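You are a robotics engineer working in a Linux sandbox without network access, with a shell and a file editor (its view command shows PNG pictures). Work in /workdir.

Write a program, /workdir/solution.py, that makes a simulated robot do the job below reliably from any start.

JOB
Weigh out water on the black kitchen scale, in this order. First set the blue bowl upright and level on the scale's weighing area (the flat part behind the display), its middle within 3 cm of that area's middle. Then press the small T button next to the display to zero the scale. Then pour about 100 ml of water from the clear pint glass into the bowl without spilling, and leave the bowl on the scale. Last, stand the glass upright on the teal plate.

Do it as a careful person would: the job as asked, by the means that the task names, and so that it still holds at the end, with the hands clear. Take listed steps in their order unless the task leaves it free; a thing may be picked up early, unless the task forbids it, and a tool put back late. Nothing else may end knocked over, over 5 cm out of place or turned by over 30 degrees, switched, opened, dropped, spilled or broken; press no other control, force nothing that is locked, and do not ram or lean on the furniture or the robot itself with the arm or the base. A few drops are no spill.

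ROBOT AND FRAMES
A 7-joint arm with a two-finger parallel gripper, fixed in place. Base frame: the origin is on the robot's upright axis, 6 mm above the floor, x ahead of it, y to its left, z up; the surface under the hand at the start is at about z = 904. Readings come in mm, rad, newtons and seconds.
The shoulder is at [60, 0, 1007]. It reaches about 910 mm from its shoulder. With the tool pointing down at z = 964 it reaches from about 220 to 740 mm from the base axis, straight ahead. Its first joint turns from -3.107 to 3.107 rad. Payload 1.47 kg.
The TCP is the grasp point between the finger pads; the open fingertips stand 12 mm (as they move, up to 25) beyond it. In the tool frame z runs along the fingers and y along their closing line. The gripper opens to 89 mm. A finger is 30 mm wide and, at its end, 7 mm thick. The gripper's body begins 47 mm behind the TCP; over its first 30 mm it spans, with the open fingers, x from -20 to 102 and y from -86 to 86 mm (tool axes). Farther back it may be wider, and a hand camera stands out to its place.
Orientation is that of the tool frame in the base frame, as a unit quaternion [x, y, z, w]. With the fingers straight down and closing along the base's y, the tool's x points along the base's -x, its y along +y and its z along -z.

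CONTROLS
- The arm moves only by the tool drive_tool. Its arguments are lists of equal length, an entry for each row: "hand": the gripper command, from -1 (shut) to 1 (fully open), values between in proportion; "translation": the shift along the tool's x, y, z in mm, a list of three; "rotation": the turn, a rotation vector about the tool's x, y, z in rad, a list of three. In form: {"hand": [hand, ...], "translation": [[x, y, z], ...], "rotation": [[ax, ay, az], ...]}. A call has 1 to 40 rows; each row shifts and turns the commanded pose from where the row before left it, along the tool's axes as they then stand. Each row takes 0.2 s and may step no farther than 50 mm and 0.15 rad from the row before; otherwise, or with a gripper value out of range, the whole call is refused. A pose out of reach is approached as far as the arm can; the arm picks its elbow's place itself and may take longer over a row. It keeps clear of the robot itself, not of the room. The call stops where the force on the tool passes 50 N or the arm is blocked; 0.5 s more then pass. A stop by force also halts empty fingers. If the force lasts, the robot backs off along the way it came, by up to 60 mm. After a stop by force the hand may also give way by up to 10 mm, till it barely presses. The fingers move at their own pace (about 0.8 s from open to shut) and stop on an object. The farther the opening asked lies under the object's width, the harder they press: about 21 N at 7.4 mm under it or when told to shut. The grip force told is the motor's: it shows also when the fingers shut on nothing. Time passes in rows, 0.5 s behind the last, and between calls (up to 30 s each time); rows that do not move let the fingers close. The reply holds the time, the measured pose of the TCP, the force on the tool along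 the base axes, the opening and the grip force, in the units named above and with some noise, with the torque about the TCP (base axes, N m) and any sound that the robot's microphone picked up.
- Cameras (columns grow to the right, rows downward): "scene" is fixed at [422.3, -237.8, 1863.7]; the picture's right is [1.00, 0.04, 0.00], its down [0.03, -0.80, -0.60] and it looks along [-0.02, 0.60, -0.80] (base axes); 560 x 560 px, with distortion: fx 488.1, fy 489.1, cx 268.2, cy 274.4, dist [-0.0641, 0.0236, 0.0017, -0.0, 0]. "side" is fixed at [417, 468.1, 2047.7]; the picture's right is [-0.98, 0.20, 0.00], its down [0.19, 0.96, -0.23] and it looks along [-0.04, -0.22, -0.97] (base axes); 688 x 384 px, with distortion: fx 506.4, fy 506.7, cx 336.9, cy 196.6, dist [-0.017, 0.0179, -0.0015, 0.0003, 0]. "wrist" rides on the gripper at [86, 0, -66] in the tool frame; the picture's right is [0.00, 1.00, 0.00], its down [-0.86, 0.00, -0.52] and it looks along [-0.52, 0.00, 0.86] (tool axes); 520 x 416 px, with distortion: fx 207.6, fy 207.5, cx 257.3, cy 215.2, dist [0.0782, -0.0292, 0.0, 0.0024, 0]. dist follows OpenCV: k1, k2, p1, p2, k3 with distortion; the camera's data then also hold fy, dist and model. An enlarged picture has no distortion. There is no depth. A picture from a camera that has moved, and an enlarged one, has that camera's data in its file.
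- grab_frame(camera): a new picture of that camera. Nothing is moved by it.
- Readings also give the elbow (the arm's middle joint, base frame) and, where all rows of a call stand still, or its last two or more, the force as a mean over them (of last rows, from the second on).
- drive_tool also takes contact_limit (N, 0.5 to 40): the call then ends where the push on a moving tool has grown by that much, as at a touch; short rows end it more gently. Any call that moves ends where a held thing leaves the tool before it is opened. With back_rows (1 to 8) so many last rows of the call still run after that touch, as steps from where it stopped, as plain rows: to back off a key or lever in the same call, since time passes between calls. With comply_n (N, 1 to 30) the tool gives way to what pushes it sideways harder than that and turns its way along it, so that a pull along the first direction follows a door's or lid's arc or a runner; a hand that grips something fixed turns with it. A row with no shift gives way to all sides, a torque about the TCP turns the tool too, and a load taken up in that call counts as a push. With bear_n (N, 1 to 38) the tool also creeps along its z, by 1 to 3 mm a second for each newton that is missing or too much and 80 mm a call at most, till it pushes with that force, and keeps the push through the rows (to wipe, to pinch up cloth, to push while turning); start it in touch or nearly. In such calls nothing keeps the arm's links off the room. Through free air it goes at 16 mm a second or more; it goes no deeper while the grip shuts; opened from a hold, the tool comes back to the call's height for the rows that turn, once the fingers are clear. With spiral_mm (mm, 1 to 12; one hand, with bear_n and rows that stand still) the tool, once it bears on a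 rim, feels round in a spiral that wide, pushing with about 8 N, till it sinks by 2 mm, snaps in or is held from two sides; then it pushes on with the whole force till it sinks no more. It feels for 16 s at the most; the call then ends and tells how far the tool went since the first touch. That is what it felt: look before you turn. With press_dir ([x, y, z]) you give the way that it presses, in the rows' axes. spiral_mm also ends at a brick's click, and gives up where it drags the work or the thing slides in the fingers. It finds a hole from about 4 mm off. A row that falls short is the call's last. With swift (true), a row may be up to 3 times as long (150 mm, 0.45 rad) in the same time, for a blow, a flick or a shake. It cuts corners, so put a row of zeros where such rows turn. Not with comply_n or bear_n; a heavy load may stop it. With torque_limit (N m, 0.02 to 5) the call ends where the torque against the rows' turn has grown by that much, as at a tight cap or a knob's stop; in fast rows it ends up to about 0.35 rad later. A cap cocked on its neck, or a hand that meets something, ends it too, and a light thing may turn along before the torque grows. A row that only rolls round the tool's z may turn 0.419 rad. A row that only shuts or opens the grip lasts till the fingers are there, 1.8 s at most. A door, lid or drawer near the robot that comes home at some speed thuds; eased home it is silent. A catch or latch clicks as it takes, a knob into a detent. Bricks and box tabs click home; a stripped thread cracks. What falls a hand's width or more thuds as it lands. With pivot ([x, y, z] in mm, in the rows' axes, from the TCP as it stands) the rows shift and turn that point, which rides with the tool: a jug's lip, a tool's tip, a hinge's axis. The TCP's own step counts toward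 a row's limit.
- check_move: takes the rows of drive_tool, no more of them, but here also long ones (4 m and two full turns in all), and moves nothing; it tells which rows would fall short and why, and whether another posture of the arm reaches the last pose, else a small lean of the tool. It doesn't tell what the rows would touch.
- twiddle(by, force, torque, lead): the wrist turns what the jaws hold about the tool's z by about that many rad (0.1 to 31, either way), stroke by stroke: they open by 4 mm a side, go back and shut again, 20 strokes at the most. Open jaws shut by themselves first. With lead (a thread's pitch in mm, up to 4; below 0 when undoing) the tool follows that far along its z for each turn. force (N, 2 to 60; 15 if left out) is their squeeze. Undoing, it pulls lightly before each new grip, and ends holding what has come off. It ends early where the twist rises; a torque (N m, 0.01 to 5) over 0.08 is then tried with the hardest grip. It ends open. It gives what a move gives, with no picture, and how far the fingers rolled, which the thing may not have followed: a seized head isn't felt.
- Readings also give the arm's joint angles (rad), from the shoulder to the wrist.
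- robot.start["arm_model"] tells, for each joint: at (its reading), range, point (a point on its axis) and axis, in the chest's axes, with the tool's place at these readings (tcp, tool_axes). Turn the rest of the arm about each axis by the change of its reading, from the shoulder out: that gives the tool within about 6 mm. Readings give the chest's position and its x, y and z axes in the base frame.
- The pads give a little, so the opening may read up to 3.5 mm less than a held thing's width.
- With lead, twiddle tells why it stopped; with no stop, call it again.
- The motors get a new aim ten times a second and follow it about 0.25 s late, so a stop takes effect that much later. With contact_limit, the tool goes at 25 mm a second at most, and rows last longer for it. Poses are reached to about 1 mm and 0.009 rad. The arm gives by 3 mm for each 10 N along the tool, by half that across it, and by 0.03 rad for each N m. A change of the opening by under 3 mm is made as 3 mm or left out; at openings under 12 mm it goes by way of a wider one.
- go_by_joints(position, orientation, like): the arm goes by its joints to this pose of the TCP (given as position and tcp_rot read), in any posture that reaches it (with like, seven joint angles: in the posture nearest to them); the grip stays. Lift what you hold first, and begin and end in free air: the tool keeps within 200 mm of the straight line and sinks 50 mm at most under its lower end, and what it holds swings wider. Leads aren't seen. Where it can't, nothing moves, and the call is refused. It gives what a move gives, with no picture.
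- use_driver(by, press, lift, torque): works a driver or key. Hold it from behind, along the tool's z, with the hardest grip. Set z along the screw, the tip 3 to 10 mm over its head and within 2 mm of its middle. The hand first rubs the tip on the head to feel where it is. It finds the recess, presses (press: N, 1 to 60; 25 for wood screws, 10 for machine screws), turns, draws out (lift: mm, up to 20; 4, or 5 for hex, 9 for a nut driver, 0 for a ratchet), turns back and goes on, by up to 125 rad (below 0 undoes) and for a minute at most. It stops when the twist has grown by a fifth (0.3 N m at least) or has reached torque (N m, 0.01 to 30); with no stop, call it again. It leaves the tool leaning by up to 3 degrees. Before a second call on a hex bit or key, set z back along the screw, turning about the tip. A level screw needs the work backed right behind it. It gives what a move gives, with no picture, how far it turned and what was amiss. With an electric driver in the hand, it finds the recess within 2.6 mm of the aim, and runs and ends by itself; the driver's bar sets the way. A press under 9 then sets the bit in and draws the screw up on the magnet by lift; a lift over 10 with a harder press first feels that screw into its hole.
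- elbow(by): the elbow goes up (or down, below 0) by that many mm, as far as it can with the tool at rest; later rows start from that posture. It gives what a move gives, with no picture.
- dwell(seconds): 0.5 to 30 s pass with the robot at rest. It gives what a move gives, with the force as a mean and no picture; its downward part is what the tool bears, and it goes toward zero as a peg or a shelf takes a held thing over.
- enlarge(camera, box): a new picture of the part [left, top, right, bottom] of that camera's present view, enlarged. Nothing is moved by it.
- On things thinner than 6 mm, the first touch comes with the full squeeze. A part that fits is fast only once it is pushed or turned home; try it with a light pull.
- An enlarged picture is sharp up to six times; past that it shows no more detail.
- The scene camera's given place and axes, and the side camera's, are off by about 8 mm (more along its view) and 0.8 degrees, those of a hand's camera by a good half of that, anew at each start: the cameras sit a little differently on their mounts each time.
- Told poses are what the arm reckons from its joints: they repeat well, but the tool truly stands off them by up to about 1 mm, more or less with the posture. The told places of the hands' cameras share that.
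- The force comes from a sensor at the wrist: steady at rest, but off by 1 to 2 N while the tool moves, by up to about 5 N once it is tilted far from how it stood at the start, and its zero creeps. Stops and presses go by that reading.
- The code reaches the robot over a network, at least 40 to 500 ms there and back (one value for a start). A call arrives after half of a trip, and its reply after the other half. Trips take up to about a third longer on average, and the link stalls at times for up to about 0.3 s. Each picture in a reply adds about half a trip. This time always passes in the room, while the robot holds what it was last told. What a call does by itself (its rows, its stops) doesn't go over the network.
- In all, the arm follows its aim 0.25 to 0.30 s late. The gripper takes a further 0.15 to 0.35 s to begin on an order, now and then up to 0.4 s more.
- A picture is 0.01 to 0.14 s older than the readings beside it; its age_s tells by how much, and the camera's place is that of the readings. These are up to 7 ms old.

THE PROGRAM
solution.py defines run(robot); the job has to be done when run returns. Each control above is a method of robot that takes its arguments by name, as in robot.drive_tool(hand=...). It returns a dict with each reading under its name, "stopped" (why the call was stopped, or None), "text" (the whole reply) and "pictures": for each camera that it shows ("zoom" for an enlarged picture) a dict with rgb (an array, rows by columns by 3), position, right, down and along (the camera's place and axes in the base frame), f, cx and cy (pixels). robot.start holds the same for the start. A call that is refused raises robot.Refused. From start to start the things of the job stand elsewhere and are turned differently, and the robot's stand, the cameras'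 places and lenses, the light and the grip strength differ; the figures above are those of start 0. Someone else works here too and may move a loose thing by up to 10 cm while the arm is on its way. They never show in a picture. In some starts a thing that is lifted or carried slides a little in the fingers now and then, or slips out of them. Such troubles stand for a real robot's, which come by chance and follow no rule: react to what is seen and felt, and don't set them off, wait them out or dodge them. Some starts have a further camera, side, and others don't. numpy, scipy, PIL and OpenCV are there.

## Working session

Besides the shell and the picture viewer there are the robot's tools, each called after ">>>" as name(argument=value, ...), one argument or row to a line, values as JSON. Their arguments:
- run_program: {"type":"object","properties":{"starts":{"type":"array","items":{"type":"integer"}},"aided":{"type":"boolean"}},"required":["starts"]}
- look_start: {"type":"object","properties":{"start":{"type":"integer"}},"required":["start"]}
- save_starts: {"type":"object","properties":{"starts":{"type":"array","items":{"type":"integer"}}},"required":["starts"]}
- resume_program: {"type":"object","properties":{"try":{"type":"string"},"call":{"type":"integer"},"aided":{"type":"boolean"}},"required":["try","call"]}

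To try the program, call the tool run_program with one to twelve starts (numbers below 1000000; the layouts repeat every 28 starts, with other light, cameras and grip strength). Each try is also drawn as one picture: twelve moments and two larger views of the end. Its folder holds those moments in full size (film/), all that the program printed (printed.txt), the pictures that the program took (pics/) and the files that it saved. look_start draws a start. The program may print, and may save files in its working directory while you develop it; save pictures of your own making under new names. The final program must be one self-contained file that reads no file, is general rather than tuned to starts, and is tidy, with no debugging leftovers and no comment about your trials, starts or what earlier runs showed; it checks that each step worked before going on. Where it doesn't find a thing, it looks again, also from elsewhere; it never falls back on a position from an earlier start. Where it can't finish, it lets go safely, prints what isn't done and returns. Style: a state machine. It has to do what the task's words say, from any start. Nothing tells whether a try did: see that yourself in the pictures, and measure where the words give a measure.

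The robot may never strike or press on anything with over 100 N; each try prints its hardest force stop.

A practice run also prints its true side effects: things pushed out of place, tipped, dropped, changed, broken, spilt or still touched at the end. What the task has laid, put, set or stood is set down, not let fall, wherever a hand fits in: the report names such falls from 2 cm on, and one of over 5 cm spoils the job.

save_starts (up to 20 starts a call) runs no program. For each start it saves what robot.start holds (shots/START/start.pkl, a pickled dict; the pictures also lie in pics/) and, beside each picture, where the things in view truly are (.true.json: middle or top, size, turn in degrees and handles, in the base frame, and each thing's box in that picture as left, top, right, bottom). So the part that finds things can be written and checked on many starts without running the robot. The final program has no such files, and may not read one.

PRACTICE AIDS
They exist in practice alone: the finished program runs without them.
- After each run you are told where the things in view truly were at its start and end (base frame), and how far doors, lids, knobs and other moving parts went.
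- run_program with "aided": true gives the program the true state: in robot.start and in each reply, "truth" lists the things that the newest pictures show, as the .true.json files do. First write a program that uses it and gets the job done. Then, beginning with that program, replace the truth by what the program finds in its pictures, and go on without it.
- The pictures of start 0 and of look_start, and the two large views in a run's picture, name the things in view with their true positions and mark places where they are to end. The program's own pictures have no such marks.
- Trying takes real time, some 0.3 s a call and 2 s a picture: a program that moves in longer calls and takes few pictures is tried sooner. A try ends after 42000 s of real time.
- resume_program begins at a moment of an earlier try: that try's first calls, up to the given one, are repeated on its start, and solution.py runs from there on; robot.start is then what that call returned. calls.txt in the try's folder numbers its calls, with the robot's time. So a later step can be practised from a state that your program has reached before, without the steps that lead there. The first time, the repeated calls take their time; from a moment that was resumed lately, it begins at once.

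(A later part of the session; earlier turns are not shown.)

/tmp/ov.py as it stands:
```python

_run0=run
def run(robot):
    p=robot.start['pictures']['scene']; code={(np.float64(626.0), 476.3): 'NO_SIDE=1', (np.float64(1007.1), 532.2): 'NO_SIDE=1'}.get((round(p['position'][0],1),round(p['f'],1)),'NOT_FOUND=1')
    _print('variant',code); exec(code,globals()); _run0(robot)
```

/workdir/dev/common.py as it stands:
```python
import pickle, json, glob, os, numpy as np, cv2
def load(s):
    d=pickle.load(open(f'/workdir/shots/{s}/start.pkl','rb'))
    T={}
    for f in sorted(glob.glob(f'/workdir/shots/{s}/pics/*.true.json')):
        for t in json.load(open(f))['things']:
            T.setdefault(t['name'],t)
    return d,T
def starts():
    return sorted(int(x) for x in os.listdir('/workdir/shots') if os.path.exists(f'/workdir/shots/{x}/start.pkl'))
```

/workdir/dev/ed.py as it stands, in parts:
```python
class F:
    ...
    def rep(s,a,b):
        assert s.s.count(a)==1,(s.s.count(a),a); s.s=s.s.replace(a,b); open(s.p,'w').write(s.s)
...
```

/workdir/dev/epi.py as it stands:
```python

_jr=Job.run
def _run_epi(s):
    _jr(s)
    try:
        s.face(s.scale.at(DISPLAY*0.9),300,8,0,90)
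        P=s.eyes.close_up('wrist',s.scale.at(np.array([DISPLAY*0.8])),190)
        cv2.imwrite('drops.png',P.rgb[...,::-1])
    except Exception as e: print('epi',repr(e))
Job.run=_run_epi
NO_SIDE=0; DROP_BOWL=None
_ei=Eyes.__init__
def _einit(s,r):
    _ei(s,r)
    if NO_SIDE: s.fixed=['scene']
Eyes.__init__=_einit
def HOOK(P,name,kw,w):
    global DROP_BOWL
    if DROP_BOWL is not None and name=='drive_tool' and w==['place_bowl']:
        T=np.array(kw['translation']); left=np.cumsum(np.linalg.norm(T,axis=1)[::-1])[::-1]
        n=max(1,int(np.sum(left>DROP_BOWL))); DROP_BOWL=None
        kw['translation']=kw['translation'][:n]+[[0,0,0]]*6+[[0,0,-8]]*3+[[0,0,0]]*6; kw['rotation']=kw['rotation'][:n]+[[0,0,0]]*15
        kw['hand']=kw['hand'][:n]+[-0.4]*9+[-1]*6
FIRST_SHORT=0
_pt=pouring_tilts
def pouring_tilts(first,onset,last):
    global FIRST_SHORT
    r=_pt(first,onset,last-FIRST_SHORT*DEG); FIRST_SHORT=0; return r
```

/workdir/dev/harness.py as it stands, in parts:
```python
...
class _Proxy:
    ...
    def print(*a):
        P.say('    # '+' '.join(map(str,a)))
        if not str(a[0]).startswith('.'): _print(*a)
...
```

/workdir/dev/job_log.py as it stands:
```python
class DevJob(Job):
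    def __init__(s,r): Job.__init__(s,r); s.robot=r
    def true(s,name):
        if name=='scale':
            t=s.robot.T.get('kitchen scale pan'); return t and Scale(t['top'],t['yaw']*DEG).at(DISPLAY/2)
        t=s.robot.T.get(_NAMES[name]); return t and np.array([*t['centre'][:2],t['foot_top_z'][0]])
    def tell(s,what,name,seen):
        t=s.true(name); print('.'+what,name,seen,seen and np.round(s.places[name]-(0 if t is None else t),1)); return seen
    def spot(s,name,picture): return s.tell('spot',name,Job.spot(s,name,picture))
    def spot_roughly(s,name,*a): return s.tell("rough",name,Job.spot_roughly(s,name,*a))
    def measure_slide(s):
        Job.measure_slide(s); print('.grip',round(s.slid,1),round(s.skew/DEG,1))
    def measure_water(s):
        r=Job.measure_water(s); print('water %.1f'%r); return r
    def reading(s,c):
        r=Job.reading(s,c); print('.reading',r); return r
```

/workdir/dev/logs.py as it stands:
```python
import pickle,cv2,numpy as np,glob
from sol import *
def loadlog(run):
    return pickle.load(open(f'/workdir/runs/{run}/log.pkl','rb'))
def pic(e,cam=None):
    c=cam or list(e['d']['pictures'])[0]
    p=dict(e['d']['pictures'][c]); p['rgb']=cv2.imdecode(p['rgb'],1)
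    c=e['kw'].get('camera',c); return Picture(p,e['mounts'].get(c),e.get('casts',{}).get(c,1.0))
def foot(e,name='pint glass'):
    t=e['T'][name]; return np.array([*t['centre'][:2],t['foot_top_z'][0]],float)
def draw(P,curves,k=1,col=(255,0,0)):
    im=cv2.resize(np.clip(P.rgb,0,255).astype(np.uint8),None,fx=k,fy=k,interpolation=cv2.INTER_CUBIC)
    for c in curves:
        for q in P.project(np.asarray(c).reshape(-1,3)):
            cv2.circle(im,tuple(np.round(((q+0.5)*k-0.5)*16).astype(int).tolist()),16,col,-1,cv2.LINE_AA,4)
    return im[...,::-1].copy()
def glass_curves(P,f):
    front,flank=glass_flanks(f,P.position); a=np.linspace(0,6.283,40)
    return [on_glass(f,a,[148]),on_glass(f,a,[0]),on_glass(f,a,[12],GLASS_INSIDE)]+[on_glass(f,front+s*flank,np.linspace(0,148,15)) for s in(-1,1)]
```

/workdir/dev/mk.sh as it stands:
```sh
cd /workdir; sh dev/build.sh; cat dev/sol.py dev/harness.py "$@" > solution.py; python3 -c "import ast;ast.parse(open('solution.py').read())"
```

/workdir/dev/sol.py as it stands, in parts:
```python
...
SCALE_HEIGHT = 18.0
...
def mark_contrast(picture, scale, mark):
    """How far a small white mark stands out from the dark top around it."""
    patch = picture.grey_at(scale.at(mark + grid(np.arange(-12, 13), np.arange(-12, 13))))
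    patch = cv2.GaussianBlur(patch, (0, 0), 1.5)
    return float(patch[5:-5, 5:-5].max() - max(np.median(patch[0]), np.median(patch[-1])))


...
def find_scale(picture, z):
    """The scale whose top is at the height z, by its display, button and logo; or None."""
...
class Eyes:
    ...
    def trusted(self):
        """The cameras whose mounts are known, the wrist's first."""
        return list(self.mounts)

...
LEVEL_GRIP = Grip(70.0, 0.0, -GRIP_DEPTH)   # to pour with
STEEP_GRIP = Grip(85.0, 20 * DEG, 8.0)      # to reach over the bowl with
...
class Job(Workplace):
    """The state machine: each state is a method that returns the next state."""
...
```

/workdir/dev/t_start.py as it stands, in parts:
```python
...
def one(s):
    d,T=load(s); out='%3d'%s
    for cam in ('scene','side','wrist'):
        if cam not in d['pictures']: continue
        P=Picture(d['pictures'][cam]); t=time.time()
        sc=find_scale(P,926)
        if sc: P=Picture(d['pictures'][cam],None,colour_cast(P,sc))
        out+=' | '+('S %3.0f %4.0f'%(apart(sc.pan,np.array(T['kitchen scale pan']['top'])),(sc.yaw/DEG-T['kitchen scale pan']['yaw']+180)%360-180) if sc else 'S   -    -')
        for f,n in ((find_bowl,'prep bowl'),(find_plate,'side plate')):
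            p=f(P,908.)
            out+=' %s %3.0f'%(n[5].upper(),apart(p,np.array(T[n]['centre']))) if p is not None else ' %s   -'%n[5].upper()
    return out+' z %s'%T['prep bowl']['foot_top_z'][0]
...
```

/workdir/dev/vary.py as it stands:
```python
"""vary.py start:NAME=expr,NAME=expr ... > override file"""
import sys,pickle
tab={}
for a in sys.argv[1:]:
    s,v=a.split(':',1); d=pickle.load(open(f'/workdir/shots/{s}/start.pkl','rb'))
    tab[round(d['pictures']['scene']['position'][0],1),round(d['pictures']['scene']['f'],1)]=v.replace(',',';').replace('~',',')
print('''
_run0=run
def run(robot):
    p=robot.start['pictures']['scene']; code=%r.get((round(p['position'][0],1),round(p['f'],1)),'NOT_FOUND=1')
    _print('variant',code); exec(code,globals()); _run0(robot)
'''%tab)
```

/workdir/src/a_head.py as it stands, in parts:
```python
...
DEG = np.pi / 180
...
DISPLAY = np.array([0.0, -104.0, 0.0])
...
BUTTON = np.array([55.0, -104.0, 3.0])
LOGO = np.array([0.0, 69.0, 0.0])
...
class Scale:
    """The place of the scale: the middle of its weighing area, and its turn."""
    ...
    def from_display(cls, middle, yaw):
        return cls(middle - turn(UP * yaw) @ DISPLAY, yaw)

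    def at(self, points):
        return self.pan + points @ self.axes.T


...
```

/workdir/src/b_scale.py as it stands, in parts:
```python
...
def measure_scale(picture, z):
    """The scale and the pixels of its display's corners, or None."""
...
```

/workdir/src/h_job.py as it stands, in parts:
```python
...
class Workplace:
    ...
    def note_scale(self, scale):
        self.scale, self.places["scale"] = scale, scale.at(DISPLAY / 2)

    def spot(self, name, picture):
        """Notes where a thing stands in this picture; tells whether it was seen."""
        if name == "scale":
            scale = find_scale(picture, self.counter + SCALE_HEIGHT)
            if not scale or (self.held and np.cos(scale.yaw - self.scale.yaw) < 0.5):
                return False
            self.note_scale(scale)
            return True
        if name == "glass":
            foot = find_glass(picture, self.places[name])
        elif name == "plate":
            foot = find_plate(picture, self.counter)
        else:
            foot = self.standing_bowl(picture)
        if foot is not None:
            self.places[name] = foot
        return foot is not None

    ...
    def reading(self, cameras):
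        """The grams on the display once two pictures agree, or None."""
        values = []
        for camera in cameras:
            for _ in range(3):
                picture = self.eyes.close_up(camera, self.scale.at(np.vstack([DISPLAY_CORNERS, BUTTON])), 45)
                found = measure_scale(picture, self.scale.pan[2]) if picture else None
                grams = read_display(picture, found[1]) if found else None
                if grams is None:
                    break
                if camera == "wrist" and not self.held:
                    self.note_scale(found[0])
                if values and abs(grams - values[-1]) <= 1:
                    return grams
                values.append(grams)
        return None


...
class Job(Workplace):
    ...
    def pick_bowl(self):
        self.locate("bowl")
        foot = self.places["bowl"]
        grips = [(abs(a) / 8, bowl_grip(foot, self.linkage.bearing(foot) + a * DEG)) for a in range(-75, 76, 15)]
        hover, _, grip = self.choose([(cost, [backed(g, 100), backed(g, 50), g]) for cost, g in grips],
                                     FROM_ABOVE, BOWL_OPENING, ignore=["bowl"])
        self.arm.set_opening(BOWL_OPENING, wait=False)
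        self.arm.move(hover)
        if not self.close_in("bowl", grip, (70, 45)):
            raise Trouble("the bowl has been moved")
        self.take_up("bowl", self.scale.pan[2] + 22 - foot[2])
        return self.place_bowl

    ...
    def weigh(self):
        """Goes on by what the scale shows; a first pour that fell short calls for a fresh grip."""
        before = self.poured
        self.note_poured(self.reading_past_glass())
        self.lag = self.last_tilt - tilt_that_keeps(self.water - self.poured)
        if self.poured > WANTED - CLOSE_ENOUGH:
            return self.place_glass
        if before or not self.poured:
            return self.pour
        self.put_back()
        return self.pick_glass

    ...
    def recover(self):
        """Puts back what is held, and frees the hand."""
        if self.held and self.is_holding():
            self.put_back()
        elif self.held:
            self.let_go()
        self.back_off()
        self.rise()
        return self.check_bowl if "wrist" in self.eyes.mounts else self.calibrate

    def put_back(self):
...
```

View /tmp/m.png

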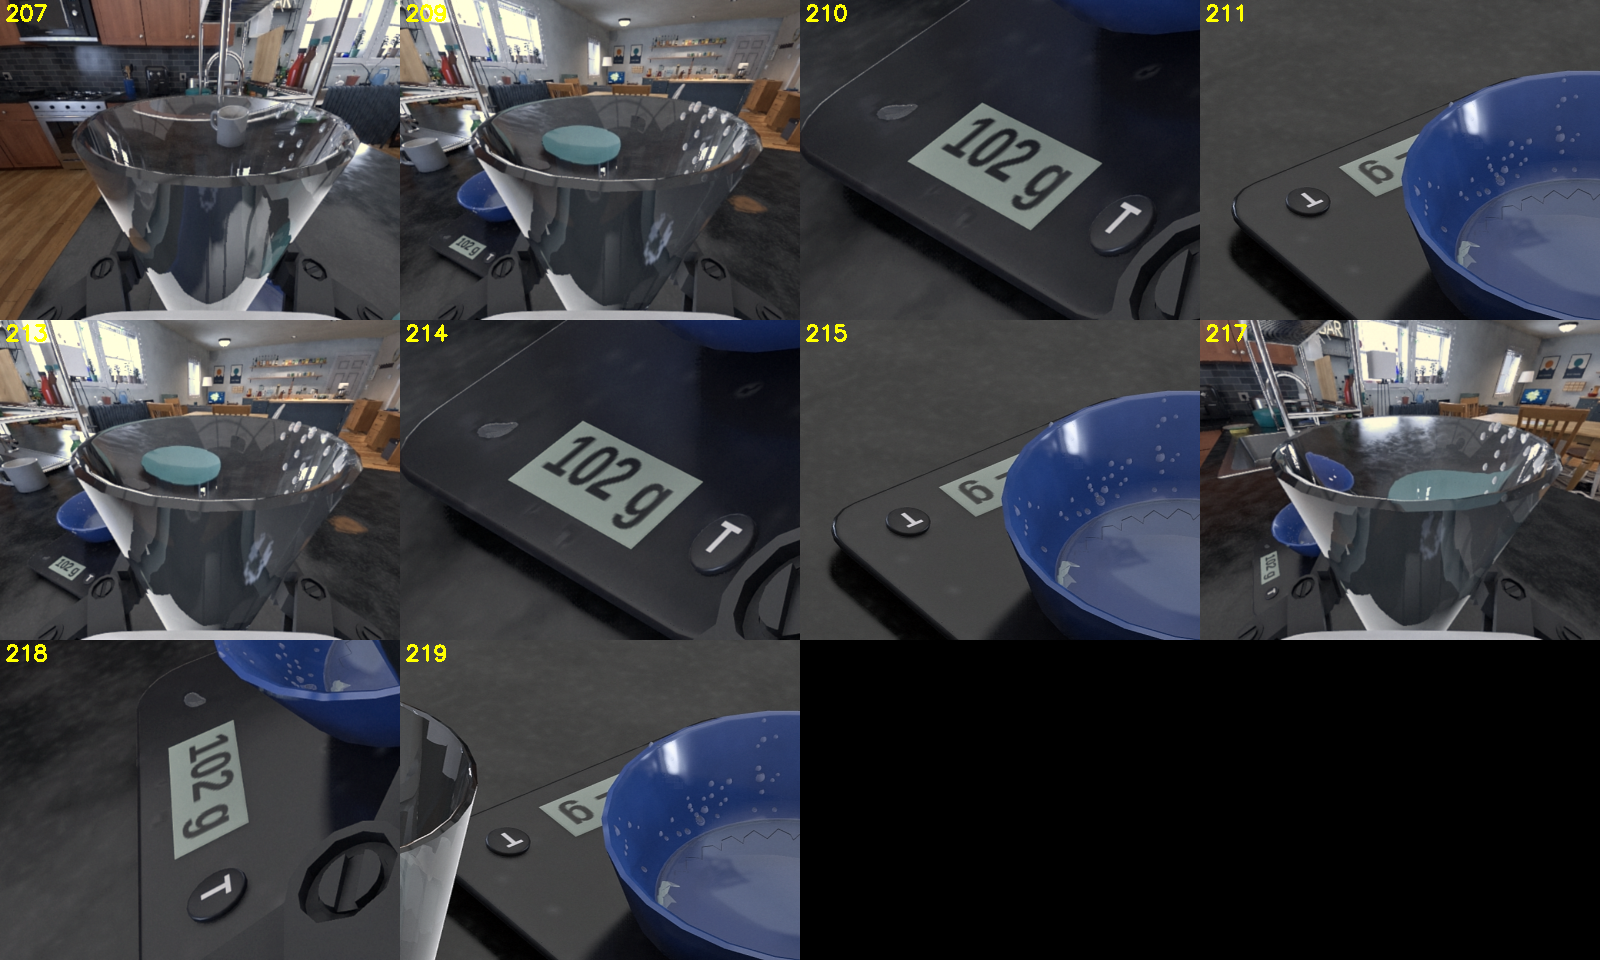

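```bash
cd /workdir; cat src/b_scale.py src/b_zread.py
```

```text
# ---------------------------------------------------------------- seeing the scale

CORNER_SIGNS = np.array([[-1, 1], [1, 1], [1, -1], [-1, -1]])
DISPLAY_CORNERS = DISPLAY + np.column_stack([CORNER_SIGNS * DISPLAY_HALF, np.zeros(4)])
MOST_TINT = np.array([1.12, 1.0, 1.4])      # of the display's red, green and blue against its green


def bright_oblongs(picture, z):
    """Yields (middle, turn) of bright patches at the height z that have the display's size."""
    for level in 40 * 1.17 ** np.arange(12):
        mask = (picture.grey > level).astype(np.uint8)
        for contour in cv2.findContours(mask, cv2.RETR_LIST, cv2.CHAIN_APPROX_SIMPLE)[0]:
            hull = cv2.convexHull(contour)
            if cv2.contourArea(hull) < 50:
                continue
            flat = picture.on_level(hull, z)[:, :2].astype(np.float32)
            middle, (long, short), angle = cv2.minAreaRect(flat)
            if long < short:
                long, short, angle = short, long, angle + 90
            middle = np.array([*middle, z])
            if (50 < long < 70 and 17 < short < 31 and within_reach(middle)
                    and cv2.contourArea(flat) > 0.8 * long * short):
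                yield middle, angle * DEG


def mark_contrast(picture, scale, mark):
    """How far a small white mark stands out from the dark top around it."""
    patch = picture.grey_at(scale.at(mark + grid(np.arange(-12, 13), np.arange(-12, 13))))
    patch = cv2.GaussianBlur(patch, (0, 0), 1.5)
    return float(patch[5:-5, 5:-5].max() - max(np.median(patch[0]), np.median(patch[-1])))


def colour_cast(picture, scale):
    """The tint that the camera gives to all it shows, as three factors, by the display's pale green."""
    tint = picture.colour_at(scale.at(DISPLAY + grid(np.arange(-27, 28), (-10, 10)).reshape(-1, 3))) / DISPLAY_COLOUR
    return tint / tint.mean()


def find_scale(picture, z):
    """The scale whose top is at the height z, by its display, button and logo; or None."""
    strip = grid(np.arange(-40, 41), np.arange(-19, 20))
    beyond = np.max(np.abs(strip[..., :2]) - DISPLAY_HALF, axis=-1)
    border, around = (beyond < -1) & (beyond > -4), beyond > 2
    best, best_score = None, 0.85
    for middle, angle in bright_oblongs(picture, z):
        for yaw in (angle, angle + np.pi):
            scale = Scale.from_display(middle, yaw)
            points = scale.at(DISPLAY + strip)
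            patch = picture.grey_at(points)
            bright, dark = np.median(patch[border]), np.median(patch[around])
            colour = picture.colour_at(points[border])
            red, green, blue = colour / (picture.colour_at(points[around]) + 1)
            if bright < 1.45 * dark or green < (red + blue) / 2 or np.any(colour > colour[1] * MOST_TINT):
                continue
            shape = likeness(patch[border | around], border[border | around].astype(float))
            marks = [np.clip(mark_contrast(picture, scale, m) / max(bright - dark, 60), 0, 0.3)
                     for m in (BUTTON, LOGO)]
            if shape > 0.7 and shape + sum(marks) > best_score:
                best, best_score = scale, shape + sum(marks)
    return best


def display_corners(picture, scale):
    """The pixels of the display's four corners, from its edges; None if they are not clear."""
    across = np.arange(-3, 3.01, 0.1)
    lines = []
    for a, b in zip(DISPLAY_CORNERS, np.roll(DISPLAY_CORNERS, -1, axis=0)):
        out = unit((a + b) / 2 - DISPLAY)
        share = np.linspace(0.08, 0.92, 40)
        points = a + share[:, None, None] * (b - a) + across[:, None] * out
        fall = -ndimage.gaussian_filter1d(picture.grey_at(scale.at(points)), 3, axis=1, order=1)
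        offset = across[np.argmax(fall, axis=1)]
        ends = least_squares(lambda e: e[0] + (e[1] - e[0]) * share - offset,
                             [np.median(offset)] * 2, loss="cauchy", f_scale=0.2)
        if np.mean(np.abs(ends.fun) < 0.5) < 0.5:
            return None
        lines.append(np.cross(a + out * ends.x[0] + UP, b + out * ends.x[1] + UP))
    corners = np.cross(np.roll(lines, 1, axis=0), lines)
    pixels = picture.project(scale.at(corners / corners[:, 2:] - UP))
    return pixels if picture.holds(pixels).all() else None


def logo_pixel(picture, scale):
    """The pixel of the middle of the logo at the back of the scale, or None."""
    points = scale.at(LOGO + grid(np.arange(-32, 32, 0.25), np.arange(-14, 14, 0.25)))
    if not picture.holds(picture.project(points)).all():
        return None
    patch = cv2.morphologyEx(picture.grey_at(points), cv2.MORPH_TOPHAT, np.ones((45, 45), np.uint8))
    weight = np.maximum(patch - 0.35 * patch.max(), 0)
    if patch.max() < 25 or weight[[0, -1]].any() or weight[:, [0, -1]].any():
        return None
    return picture.project(np.tensordot(weight, points, 2) / weight.sum())


def measure_scale(picture, z):
    """The scale and the pixels of its display's corners, or None."""
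    scale = find_scale(picture, z)
    pixels = display_corners(picture, scale) if scale else None
    if pixels is None:
        return None
    corners = picture.on_level(pixels, z)
    along = CORNER_SIGNS[:, 0] @ corners
    return Scale.from_display(corners.mean(axis=0), np.arctan2(along[1], along[0])), pixels


# ---------------------------------------------------------------- reading the display

DIGIT_ROWS = (
    "..++++-....-+++.....+##+-....+##+-......-#+...+++++++...-###+..-++###++..-+##++....++++-..",
    ".+#####-..+##-+....######+..######+.....###-..######+..+#####+.-#######-.###+##+..######..",
    "-##-.+##..#++#+...-##-.-##.-#+..-##....+###+..##.......##-.-++......-##.-##..-##.--+..--+.",
    "-##...##..-.+##-...--..-##......-##...-#+++-..##......-++...........##-.-##-.-##-+#+..-##+",
    "+##...##+...+##-.......+##....--##+...++.+#+.-#####+..-#+-#++-.....+##...+##++#+.+##..-##+",
    "+##...##+...-##-......+##-....####...+#-.+#+.-###+###.+#######....-##-....#####-.-##+-+##+",
    "+##...##+...-##-.....+##-.....-+###--#+..+#+..--..-##++##-.-##+...+##....##+--##-.+######+",
    "-##...##-...+##-....###-.........##++##++###+......##+-##...##+...##+...+##...###..----##+",
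    ".##-.-##-...-##-...+##.....-##...##++########-+-...##+-##-..##+..-##-...+##...###.--..-##-",
    ".+#+-+##..--+##+---##+----.-##+++##-.....+#+.+##--+##-.###-+##-..+##....-##+.-##--##+-##+.",
    ".-#####-.-########+#######-.-#####+......+#+..+#####+..-#####+...+##.....-#####+..+#####-.",
    "...+++....---------+++++++....-+--.......---...-+++.....--+--....---.......-+--....-++-...",
)
DIGITS = np.hsplit(np.array([[".-+#".index(c) for c in row] for row in DIGIT_ROWS], np.float32), 10)
TYPE_SIZES = {1: 85.0, 2: 85.0, 3: 79.3}    # by the count of digits, on a display 240 px wide


def read_digit(ink, left, top, width, height):
    """The digit in this cell of the display, or None if none fits clearly."""
    cell = grid((np.arange(9) + 0.5) * width / 9 + left, (np.arange(12) + 0.5) * height / 12 + top)[..., :2]
    looks = [sample(ink, cell - 0.5 + shift) for shift in itertools.product((-1.5, 0, 1.5), repeat=2)]
    fits = np.array([max(likeness(look, digit) for look in looks) for digit in DIGITS])
    second, first = np.sort(fits)[-2:]
    return int(np.argmax(fits)) if first > 0.82 and first > second + 0.03 else None


def read_display(picture, corners):
    """The grams that the display shows, or None."""
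    frame = np.float32([[0, 0], [240, 0], [240, 96], [0, 96]]) - 0.5
    flat = cv2.warpPerspective(picture.grey, cv2.getPerspectiveTransform(np.float32(corners), frame), (240, 96))
    flat = cv2.GaussianBlur(flat, (0, 0), 1)
    ink = 1 - flat / (cv2.morphologyEx(flat, cv2.MORPH_CLOSE, np.ones((25, 25))) + 1e-3)
    ink = cv2.GaussianBlur(ink / np.maximum(cv2.dilate(ink, np.ones((11, 11))), 0.25), (0, 0), 1.5)
    for count, size in TYPE_SIZES.items():
        pitch, space = 0.556 * size, 0.278 * size
        left = 120 - (count * pitch + space + 0.611 * size) / 2
        right = left + count * pitch
        blanks = ink[20:70, int(left) - 14:int(left)], ink[20:70, int(right) + 2:int(right + space) - 2]
        digits = [read_digit(ink, left + i * pitch, 48 - 0.47 * size, pitch, 0.74 * size) for i in range(count)]
        if None not in digits and max(blank.mean() for blank in blanks) < 0.3:
            return int("".join(map(str, digits)))
    return None
```

```bash
cd /workdir; cat src/g_eyes.py; sed -n 45,178p src/a_head.py; cat dev/t_scale.py; python3 - <<'E'
import sys; sys.path.insert(0,'/workdir/dev')
from logs import *
L=loadlog('024_start29')
for i in (209,210,214,218):
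    P=pic(L[i]); t=L[i]['T']['kitchen scale pan']; s=find_scale(P,t['top'][2])
    if s: 
        o=Scale.from_display(s.at(DISPLAY),s.yaw+np.pi)
        print(i,s.yaw/DEG%360,t['yaw']%360,[round(mark_contrast(P,x,m)) for x in (s,o) for m in (BUTTON,LOGO)])
E
```

```text
# ---------------------------------------------------------------- the cameras

MOUNT_DOUBT = {"wrist": np.array([4.0] * 3 + [0.5 * DEG] * 3), "fixed": np.array([8.0, 8.0, 15.0] + [0.8 * DEG] * 3)}


def view_of_marks(picture, rough):
    """(picture, points on the scale's top, their pixels) for a roughly known scale, or None."""
    found = measure_scale(picture, rough.pan[2]) if picture else None
    if not found or np.cos(found[0].yaw - rough.yaw) < 0.5:
        return None
    scale, pixels = found
    logo = logo_pixel(picture, scale)
    if logo is None:
        return picture, DISPLAY_CORNERS, pixels
    return picture, np.vstack([DISPLAY_CORNERS, LOGO]), np.vstack([pixels, logo])


def mark_misses(view, mount, scale):
    """By how many mm the marks of a view (picture, points, pixels) miss those of the scale."""
    picture, points, pixels = view
    picture = picture.remounted(mount)
    return ((picture.project(scale.at(points)) - pixels) * picture.pixel_size(scale.pan)).ravel()


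class Eyes:
    """Takes pictures, and corrects them for each camera's colour cast and how it truly sits on its mount."""

    def __init__(self, robot):
        self.robot = robot
        self.first = dict(robot.start["pictures"])
        self.fixed = [name for name in self.first if name != "wrist"]
        self.mounts, self.casts = {}, {}

    def corrected(self, camera, data):
        return Picture(data, self.mounts.get(camera), self.casts.get(camera, 1.0))

    def take(self, camera):
        return self.corrected(camera, self.robot.grab_frame(camera=camera)["pictures"][camera])

    def take_all(self):
        return [self.take(camera) for camera in (*self.fixed, "wrist")]

    def trusted(self):
        """The cameras whose mounts are known, the wrist's first."""
        return list(self.mounts)

    def close_up(self, camera, points, margin, whole=None):
        """An enlarged picture of these points and `margin` mm around; None if out of view."""
        if whole is None:
            whole = self.take(camera) if camera == "wrist" else self.corrected(camera, self.first[camera])
        pixels = whole.project(points)
        if not whole.holds(pixels).all():
            return None
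        margin /= whole.pixel_size(points[0])
        box = np.clip([pixels.min(axis=0) - margin, pixels.max(axis=0) + margin], 0, whole.size)
        data = self.robot.enlarge(camera=camera, box=box.round().astype(int).ravel().tolist())["pictures"]["zoom"]
        return self.corrected(camera, data)

    def fit_wrist(self, views, scale):
        """Finds the wrist camera's mount and the scale's place from views of its marks."""
        if len(views) < 3:
            raise Trouble("the scale's display is not seen clearly")

        def misses(x):
            seen = [mark_misses(view, x[:6], Scale(x[6:9], x[9])) for view in views]
            return np.concatenate([*seen, 0.3 * x[:6] / MOUNT_DOUBT["wrist"]])
        fit = least_squares(misses, [*np.zeros(6), *scale.pan, scale.yaw], x_scale="jac")
        if np.abs(fit.fun).max() > 3:
            raise Trouble("the views of the scale do not agree")
        scale = Scale(fit.x[6:9], fit.x[9])
        self.trust("wrist", fit.x[:6], views[0], scale)
        return scale

    def fit_fixed(self, camera, view, scale):
        """Finds a fixed camera's mount from its view of the scale, whose place is known."""
        fit = least_squares(lambda x: np.concatenate([mark_misses(view, x, scale), 0.3 * x / MOUNT_DOUBT["fixed"]]),
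                            np.zeros(6), x_scale="jac")
        if np.abs(fit.fun).max() < 1.5:
            self.trust(camera, fit.x, view, scale)

    def trust(self, camera, mount, view, scale):
        self.mounts[camera], self.casts[camera] = mount, colour_cast(Picture(view[0].data, mount), scale)


# ---------------------------------------------------------------- geometry

def unit(v):
    return v / np.linalg.norm(v, axis=-1, keepdims=True)


def heading(angle):
    """The level unit vector (or vectors) at this angle from the base's x."""
    return np.stack([np.cos(angle), np.sin(angle), np.zeros_like(angle, float)], -1)


def turn(vector):
    return Rotation.from_rotvec(vector).as_matrix()


def turn_between(a, b):
    """The rotation vector, along the axes a, that takes the axes a to b."""
    return Rotation.from_matrix(a.T @ b).as_rotvec()


def axes_from(z, x):
    x = unit(x - z * (x @ z))
    return np.column_stack([x, np.cross(z, x), z])


def apart(a, b):
    """The level distance between two points."""
    return np.linalg.norm((a - b)[..., :2], axis=-1)


def radius_at(outline, height):
    return np.interp(height, outline[:, 0], outline[:, 1])


def grid(xs, ys):
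    x, y = np.meshgrid(xs, ys)
    return np.stack([x, y, np.zeros_like(x)], -1).astype(float)


class Scale:
    """The place of the scale: the middle of its weighing area, and its turn."""

    def __init__(self, pan, yaw):
        self.pan, self.yaw, self.axes = np.array(pan, float), yaw, turn(UP * yaw)

    @classmethod
    def from_display(cls, middle, yaw):
        return cls(middle - turn(UP * yaw) @ DISPLAY, yaw)

    def at(self, points):
        return self.pan + points @ self.axes.T


class Picture:
    """A picture with its camera, corrected for its colour cast and its mount (a shift and a turn)."""

    def __init__(self, data, mount=None, cast=1.0):
        self.data = data
        self.rgb = np.ascontiguousarray(np.asarray(data["rgb"]) / cast, np.float32)
        self.told = np.asarray(data["position"]), np.column_stack([data["right"], data["down"], data["along"]])
        self.position, self.axes = self.told if mount is None else self.on_mount(mount)
        self.focal = np.array([data["f"], data.get("fy", data["f"])])
        self.centre = np.array([data["cx"], data["cy"]])
        self.dist = np.array(data.get("dist", np.zeros(5)), float)
        self.size = np.array(self.rgb.shape[1::-1])
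        self.grey = self.rgb.mean(axis=2)

    def on_mount(self, mount):
        position, axes = self.told
        return position + axes @ mount[:3], axes @ turn(mount[3:])

    def remounted(self, mount):
        other = copy.copy(self)
        other.position, other.axes = self.on_mount(mount)
        return other

    def project(self, points):
        """Pixels of points; those far out of view land far outside the picture."""
        v = (points - self.position) @ self.axes
        depth = np.maximum(v[..., 2], 1e-3)
        x, y = v[..., 0] / depth, v[..., 1] / depth
        k1, k2, p1, p2, k3 = self.dist
        rr = x * x + y * y
        near = rr < 1.2 * np.sum((np.maximum(self.centre, self.size - self.centre) / self.focal) ** 2)
        gain = 1 + rr * (k1 + rr * (k2 + rr * k3))
        bent = np.stack([x * gain + 2 * p1 * x * y + p2 * (rr + 2 * x * x),
                         y * gain + p1 * (rr + 2 * y * y) + 2 * p2 * x * y], -1)
        return np.where(near[..., None], bent * self.focal + self.centre, -1e4)

    def rays(self, pixels):
        flat = (np.asarray(pixels, float).reshape(-1, 1, 2) - self.centre) / self.focal
        flat = cv2.undistortPoints(flat, np.eye(3), self.dist).reshape(-1, 2)
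        return unit(np.column_stack([flat, np.ones(len(flat))]) @ self.axes.T)

    def on_level(self, pixels, z):
        """Where the rays of these pixels come down to the height z."""
        rays = self.rays(pixels)
        return self.position + rays * (z - self.position[2]) / np.minimum(rays[:, 2:], -1e-3)

    def holds(self, pixels, margin=2):
        return np.all((pixels >= margin) & (pixels <= self.size - 1 - margin), axis=-1)

    def pixel_size(self, point):
        return np.linalg.norm(point - self.position) / self.focal[0]

    def black_out(self, points):
        """Takes the colour out of what a body with these corners covers."""
        pixels = self.project(points)
        cv2.fillConvexPoly(self.rgb, cv2.convexHull(pixels[self.holds(pixels, -200)].astype(np.int32)), (0, 0, 0))

    def grey_at(self, points):
        return sample(self.grey, self.project(points))

    def colour_at(self, points):
        """The median red, green and blue of points (..., n, 3)."""
        pixels = self.project(points)
        return np.array([np.median(sample(self.rgb[..., c], pixels), axis=-1) for c in range(3)])


def sample(image, pixels):
    return ndimage.map_coordinates(image, [pixels[..., 1], pixels[..., 0]], order=1, mode="nearest")


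def likeness(a, b):
    """Normalised correlation of two arrays."""
    a, b = a - a.mean(), b - b.mean()
    return float(np.sum(a * b) / (np.linalg.norm(a) * np.linalg.norm(b) + 1e-9))


def within_reach(points):
    distance = np.linalg.norm(points[..., :2], axis=-1)
    return (distance > 200) & (distance < 1080) & (points[..., 0] > -250)


import sys; sys.path.insert(0,'/workdir/dev')
from logs import *
import multiprocessing as mp, os
def cands(picture,z):
    strip = grid(np.arange(-40, 41), np.arange(-19, 20))
    beyond = np.max(np.abs(strip[..., :2]) - DISPLAY_HALF, axis=-1)
    border, around = (beyond < -1) & (beyond > -4), beyond > 2
    for middle, angle in bright_oblongs(picture, z):
        for yaw in (angle, angle + np.pi):
            scale = Scale.from_display(middle, yaw)
            points = scale.at(DISPLAY + strip)
            patch = picture.grey_at(points)
            bright, dark = np.median(patch[border]), np.median(patch[around])
            own=picture.colour_at(points[border]); ar=picture.colour_at(points[around])
            red, green, blue = own / (ar + 1)
            if bright < 1.25 * dark or green < (red + blue) / 2 or min(red, blue) < 0.6 * green: continue
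            shape = likeness(patch[border | around], border[border | around].astype(float))
            marks = [mark_contrast(picture, scale, m) for m in (BUTTON, LOGO)]
            sc=shape+sum(np.clip(np.array(marks)/(bright-dark),0,.3))
            if shape>0.7 and sc>0.85: yield scale,[sc,shape,bright,dark,*marks,own[0]/own[1],own[2]/own[1]]
def one(run):
    L=loadlog(run); out=[]
    for i,e in enumerate(L):
        if e['name'] in('grab_frame','enlarge') and 'kitchen scale pan' in e['T']:
            t=e['T']['kitchen scale pan']; S=Scale(t['top'],t['yaw']*DEG); P=pic(e); best={}
            for s,f in cands(P,S.pan[2]):
                k=0 if apart(s.pan,S.pan)<45 else 1 if apart(s.at(DISPLAY),S.at(DISPLAY))<40 else 2
                if k not in best or f[0]>best[k][0]: best[k]=f
            out+=[(k,f,run,i,e['where'].split('>')[-1],e['name'][0]+e['kw']['camera']) for k,f in best.items()]
    return out
if __name__=='__main__':
    runs=[os.path.basename(r) for p in('013','014','016','021') for r in glob.glob('/workdir/runs/%s_*'%p)]
    with mp.Pool(8) as p: R=sum(p.map(one,runs,1),[])
    pickle.dump(R,open('/tmp/sc.pkl','wb'))
    np.set_printoptions(precision=2,suppress=True,linewidth=150)
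    T=np.array([r[1] for r in R if r[0]==0]); T=np.column_stack([T,T[:,2]-T[:,3],T[:,2]/T[:,3]]); print(len(T)); print(np.percentile(T,[0,0.5,5,50,95,99.5,100],axis=0))
    Fa=[r for r in R if r[0]==2]; print(len(Fa))
    for r in sorted(Fa,key=lambda r:-r[1][0])[:25]: print(np.array(r[1]),*r[2:])
    from replay import data
    for s,f in cands(Picture(data('/workdir/runs/022_start137/pics/','138_wrist')),924): print(s.pan.round(),np.array(f))
209 311.7234687805176 311.0 [97, 3, 30, 0]
210 131.61748886108398 311.0 [30, 0, 93, 0]
214 131.63187408447266 311.0 [33, 0, 96, 0]
218 131.52309036254883 311.0 [36, 0, 67, 0]
```

```bash
cd /workdir; python3 - <<'E'
import sys; sys.path.insert(0,'dev')
from ed import F
f=F('b_scale.py')
f.rep('''def find_scale(picture, z):
    """The scale whose top is at the height z, by its display, button and logo; or None."""
''','''def find_scale(picture, z, facing=None):
    """The scale whose top is at the height z, by its display, button and logo; or None.

    With `facing`, it has to be turned roughly by that angle: the bowl hides the logo, and a drop can pass for a mark.
    """
''')
f.rep('''        for yaw in (angle, angle + np.pi):
            scale = Scale.from_display(middle, yaw)
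''','''        for yaw in (angle, angle + np.pi):
            if facing is not None and np.cos(yaw - facing) < 0.3:
                continue
            scale = Scale.from_display(middle, yaw)
''')
f.rep('''            marks = [np.clip(mark_contrast(picture, scale, m) / max(bright - dark, 60), 0, 0.3)
                     for m in (BUTTON, LOGO)]
            if shape > 0.7 and shape + sum(marks) > best_score:
                best, best_score = scale, shape + sum(marks)
''','''            marks = np.maximum([mark_contrast(picture, scale, m) for m in (BUTTON, LOGO)], 0) / max(bright - dark, 60)
            score = shape + 0.3 * np.tanh(marks / 0.3).sum()
            if shape > 0.7 and score > best_score:
                best, best_score = scale, score
''')
f.rep('''def measure_scale(picture, z):
    """The scale and the pixels of its display's corners, or None."""
    scale = find_scale(picture, z)
''','''def measure_scale(picture, z, facing=None):
    """The scale and the pixels of its display's corners, or None."""
    scale = find_scale(picture, z, facing)
''')
f=F('h_job.py')
f.rep('''            scale = find_scale(picture, self.counter + SCALE_HEIGHT)
            if not scale or (self.held and np.cos(scale.yaw - self.scale.yaw) < 0.5):
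                return False
            self.note_scale(scale)
            return True
''','''            scale = find_scale(picture, self.counter + SCALE_HEIGHT, self.scale.yaw if self.eyes.trusted() else None)
            if scale:
                self.note_scale(scale)
            return scale is not None
''')
f.rep("measure_scale(picture, self.scale.pan[2]) if picture","measure_scale(picture, self.scale.pan[2], self.scale.yaw) if picture")
f.rep('''return self.check_bowl if "wrist" in self.eyes.mounts else self.calibrate''','''return self.check_bowl if self.eyes.trusted() else self.calibrate''')
E
sh dev/build.sh; cat dev/t_start.py; cat > /tmp/b.py <<'E'
import sys; sys.path.insert(0,'/workdir/dev')
from logs import *
import os, multiprocessing as mp
def one(r):
    L=loadlog(r); out=[]
    for n in ('kitchen scale pan','side plate','prep bowl','pint glass'):
        for i in range(1,len(L)):
            a,b=L[i-1]['T'].get(n),L[i]['T'].get(n)
            if a and b:
                k='top' if 'top' in a else 'centre'
                d=np.linalg.norm(np.subtract(a[k],b[k])[:2])
                w=L[i]['where']
                if d>20 and abs(a[k][2]-b[k][2])<1 and not any(x in w for x in('carry','place_bowl','pour','put_back')): out.append((r,n,i,w,round(d),a['yaw'],b['yaw']))
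    return out
if __name__=='__main__':
    runs=[os.path.basename(os.path.dirname(r)) for r in glob.glob('/workdir/runs/0[12]*/log.pkl')]
    with mp.Pool(8) as p:
        for x in sorted(sum(p.map(one,runs),[])): print(x)
E
python3 /tmp/b.py; timeout 550 python3 dev/t_start.py | tail -5
```

```text
from common import *
from sol import *
import time,sys
from multiprocessing import Pool
def one(s):
    d,T=load(s); out='%3d'%s
    for cam in ('scene','side','wrist'):
        if cam not in d['pictures']: continue
        P=Picture(d['pictures'][cam]); t=time.time()
        sc=find_scale(P,926)
        if sc: P=Picture(d['pictures'][cam],None,colour_cast(P,sc))
        out+=' | '+('S %3.0f %4.0f'%(apart(sc.pan,np.array(T['kitchen scale pan']['top'])),(sc.yaw/DEG-T['kitchen scale pan']['yaw']+180)%360-180) if sc else 'S   -    -')
        for f,n in ((find_bowl,'prep bowl'),(find_plate,'side plate')):
            p=f(P,908.)
            out+=' %s %3.0f'%(n[5].upper(),apart(p,np.array(T[n]['centre']))) if p is not None else ' %s   -'%n[5].upper()
    return out+' z %s'%T['prep bowl']['foot_top_z'][0]
with Pool(2) as p: print('\n'.join(p.map(one,[s for s in starts() if s>=int(sys.argv[1])])))
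('010_start6', 'prep bowl', 17, 'pick_bowl', 37, -66.0, -65.0)
('010_start6', 'prep bowl', 18, 'pick_bowl', 37, -65.0, -63.0)
('011_start10', 'prep bowl', 19, 'pick_bowl', 99, -72.0, -71.0)
('012_start16', 'prep bowl', 27, 'pick_bowl>close_in', 55, -68.0, -68.0)
('014_start34', 'prep bowl', 27, 'pick_bowl>close_in', 67, -66.0, -66.0)
('014_start35', 'prep bowl', 24, 'pick_bowl>close_in', 64, -162.0, -162.0)
('016_start14', 'prep bowl', 27, 'pick_bowl>close_in', 63, -38.0, -38.0)
('016_start44', 'prep bowl', 27, 'pick_bowl>close_in', 63, -68.0, -68.0)
('016_start44', 'prep bowl', 28, 'pick_bowl>close_in', 35, -68.0, -68.0)
('016_start45', 'prep bowl', 27, 'pick_bowl>close_in', 92, 30.0, 28.0)
('019_start104', 'prep bowl', 27, 'pick_bowl>close_in', 86, -178.0, -178.0)
('021_start116', 'prep bowl', 27, 'pick_bowl>close_in', 91, 144.0, 144.0)
('021_start119', 'prep bowl', 24, 'pick_bowl>close_in', 73, -27.0, -24.0)Traceback (most recent call last):
  File "/workdir/dev/t_start.py", line 17, in <module>
    with Pool(2) as p: print('\n'.join(p.map(one,[s for s in starts() if s>=int(sys.argv[1])])))
                                                                                ~~~~~~~~^^^
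IndexError: list index out of range
```

```bash
cd /workdir; timeout 550 python3 dev/t_start.py 100 | cut -c1-130; ls shots | sort -n | tr '\n' ' '
```

```text
104 | S  23   -1 B  27 P  20 | S   9   -0 B   7 P  10 | S   7   -1 B   9 P  10 z 900.0
111 | S  19    0 B  23 P  16 | S   3   -0 B   3 P   6 | S   9   -0 B   - P  13 z 900.0
112 | S  13   -2 B  13 P  12 | S   4    0 B   5 P   3 | S  13   -1 B  18 P  13 z 908.0
113 | S  24   -1 B  25 P  19 | S   9   -1 B   6 P  10 | S   4   -1 B   5 P  10 z 900.0
114 | S  19   -1 B  23 P  20 | S  15   -0 B  22 P  14 | S  11    1 B  20 P  17 z 919.0
115 | S  20   -2 B  30 P   7 | S  12    1 B  10 P  13 | S   6   -1 B   - P  14 z 905.0
116 | S  21   -0 B  29 P  10 | S   4   -1 B   5 P   4 | S   -    - B   - P   7 z 907.0
117 | S  18   -0 B  25 P   9 | S   9   -3 B   3 P   3 | S   8    1 B   9 P   - z 916.0
118 | S  31   -1 B  24 P  37 | S   7    0 B   7 P   6 | S   -    - B  54 P  14 z 919.0
119 | S  40   -0 B  56 P  26 | S   8   -1 B  10 P   4 | S   3   -0 B   3 P  10 z 909.0
120 | S  13   -0 B  15 P  17 | S   3   -1 B   5 P   7 | S   6   -1 B   8 P  16 z 901.0
121 | S  28   -1 B  37 P  17 | S   4   -2 B   5 P   3 | S   4   -0 B   2 P   2 z 911.0
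122 | S  18    0 B  16 P  13 | S   5   -1 B   4 P   6 | S   -    - B   7 P  18 z 905.0
123 | S  12   -1 B  12 P  14 | S   9    0 B   9 P   9 | S   -    - B   - P  14 z 907.0
124 | S  22    0 B  26 P  22 | S   6   -0 B   7 P   4 | S   3    0 B  14 P   - z 919.0
125 | S  12   -1 B  12 P  16 | S  11   -1 B   7 P   8 | S  17   -0 B   - P   - z 917.0
0 1 2 3 4 5 6 7 8 9 10 11 13 14 15 16 17 18 19 20 21 22 23 24 25 26 27 28 29 30 31 32 33 34 35 36 37 38 39 41 42 43 44 45 46 47 48 49 50 51 52 53 54 55 56 57 58 59 60 104 111 112 113 114 115 116 117 118 119 120 121 122 123 124 125 
```

>>> save_starts(
  starts=[140,141,142,143,144,145,146,147,154],
)

```text
shots/140: start.pkl, pics/000_scene.true.json, pics/000_wrist.true.json, pics/000_side.true.json
shots/141: start.pkl, pics/000_scene.true.json, pics/000_wrist.true.json, pics/000_side.true.json
shots/142: start.pkl, pics/000_scene.true.json, pics/000_wrist.true.json, pics/000_side.true.json
shots/143: start.pkl, pics/000_scene.true.json, pics/000_wrist.true.json, pics/000_side.true.json
shots/144: start.pkl, pics/000_scene.true.json, pics/000_wrist.true.json, pics/000_side.true.json
shots/145: start.pkl, pics/000_scene.true.json, pics/000_wrist.true.json, pics/000_side.true.json
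shots/146: start.pkl, pics/000_scene.true.json, pics/000_wrist.true.json, pics/000_side.true.json
shots/147: start.pkl, pics/000_scene.true.json, pics/000_wrist.true.json, pics/000_side.true.json
shots/154: start.pkl, pics/000_scene.true.json, pics/000_wrist.true.json, pics/000_side.true.json
```

```bash
cd /workdir; cat >> dev/epi.py <<'E'
FORCE_STEEP=0
_pg=Job.place_glass
def place_glass(s):
    if FORCE_STEEP and s.grip is LEVEL_GRIP:
        s.put_back(); s.grip=STEEP_GRIP; return s.pick_glass
    return _pg(s)
Job.place_glass=place_glass
E
python3 dev/vary.py "29:NO_SIDE=1" "140:NO_SIDE=1" "141:FORCE_STEEP=1" "142:NO_SIDE=1" "143:FORCE_STEEP=1" "144:NO_SIDE=1" "154:NO_SIDE=1" "116:FORCE_STEEP=1" > /tmp/ov.py; sh dev/mk.sh dev/job_log.py dev/epi.py /tmp/ov.py; timeout 500 python3 dev/mock.py 0 2>&1 | tail -5
```

```text
25  70.0 (10, 'pour') ['play18 a85'] 1.0s
47  70.0 (10, 'pour') ['play18 a85'] 0.9s
53  70.0 (10, 'pour') ['play18 a85'] 0.9s
124  70.0 (10, 'pour') ['play18 a80'] 0.9s
154  85.0 (10, 'pour') [] 1.1s
```

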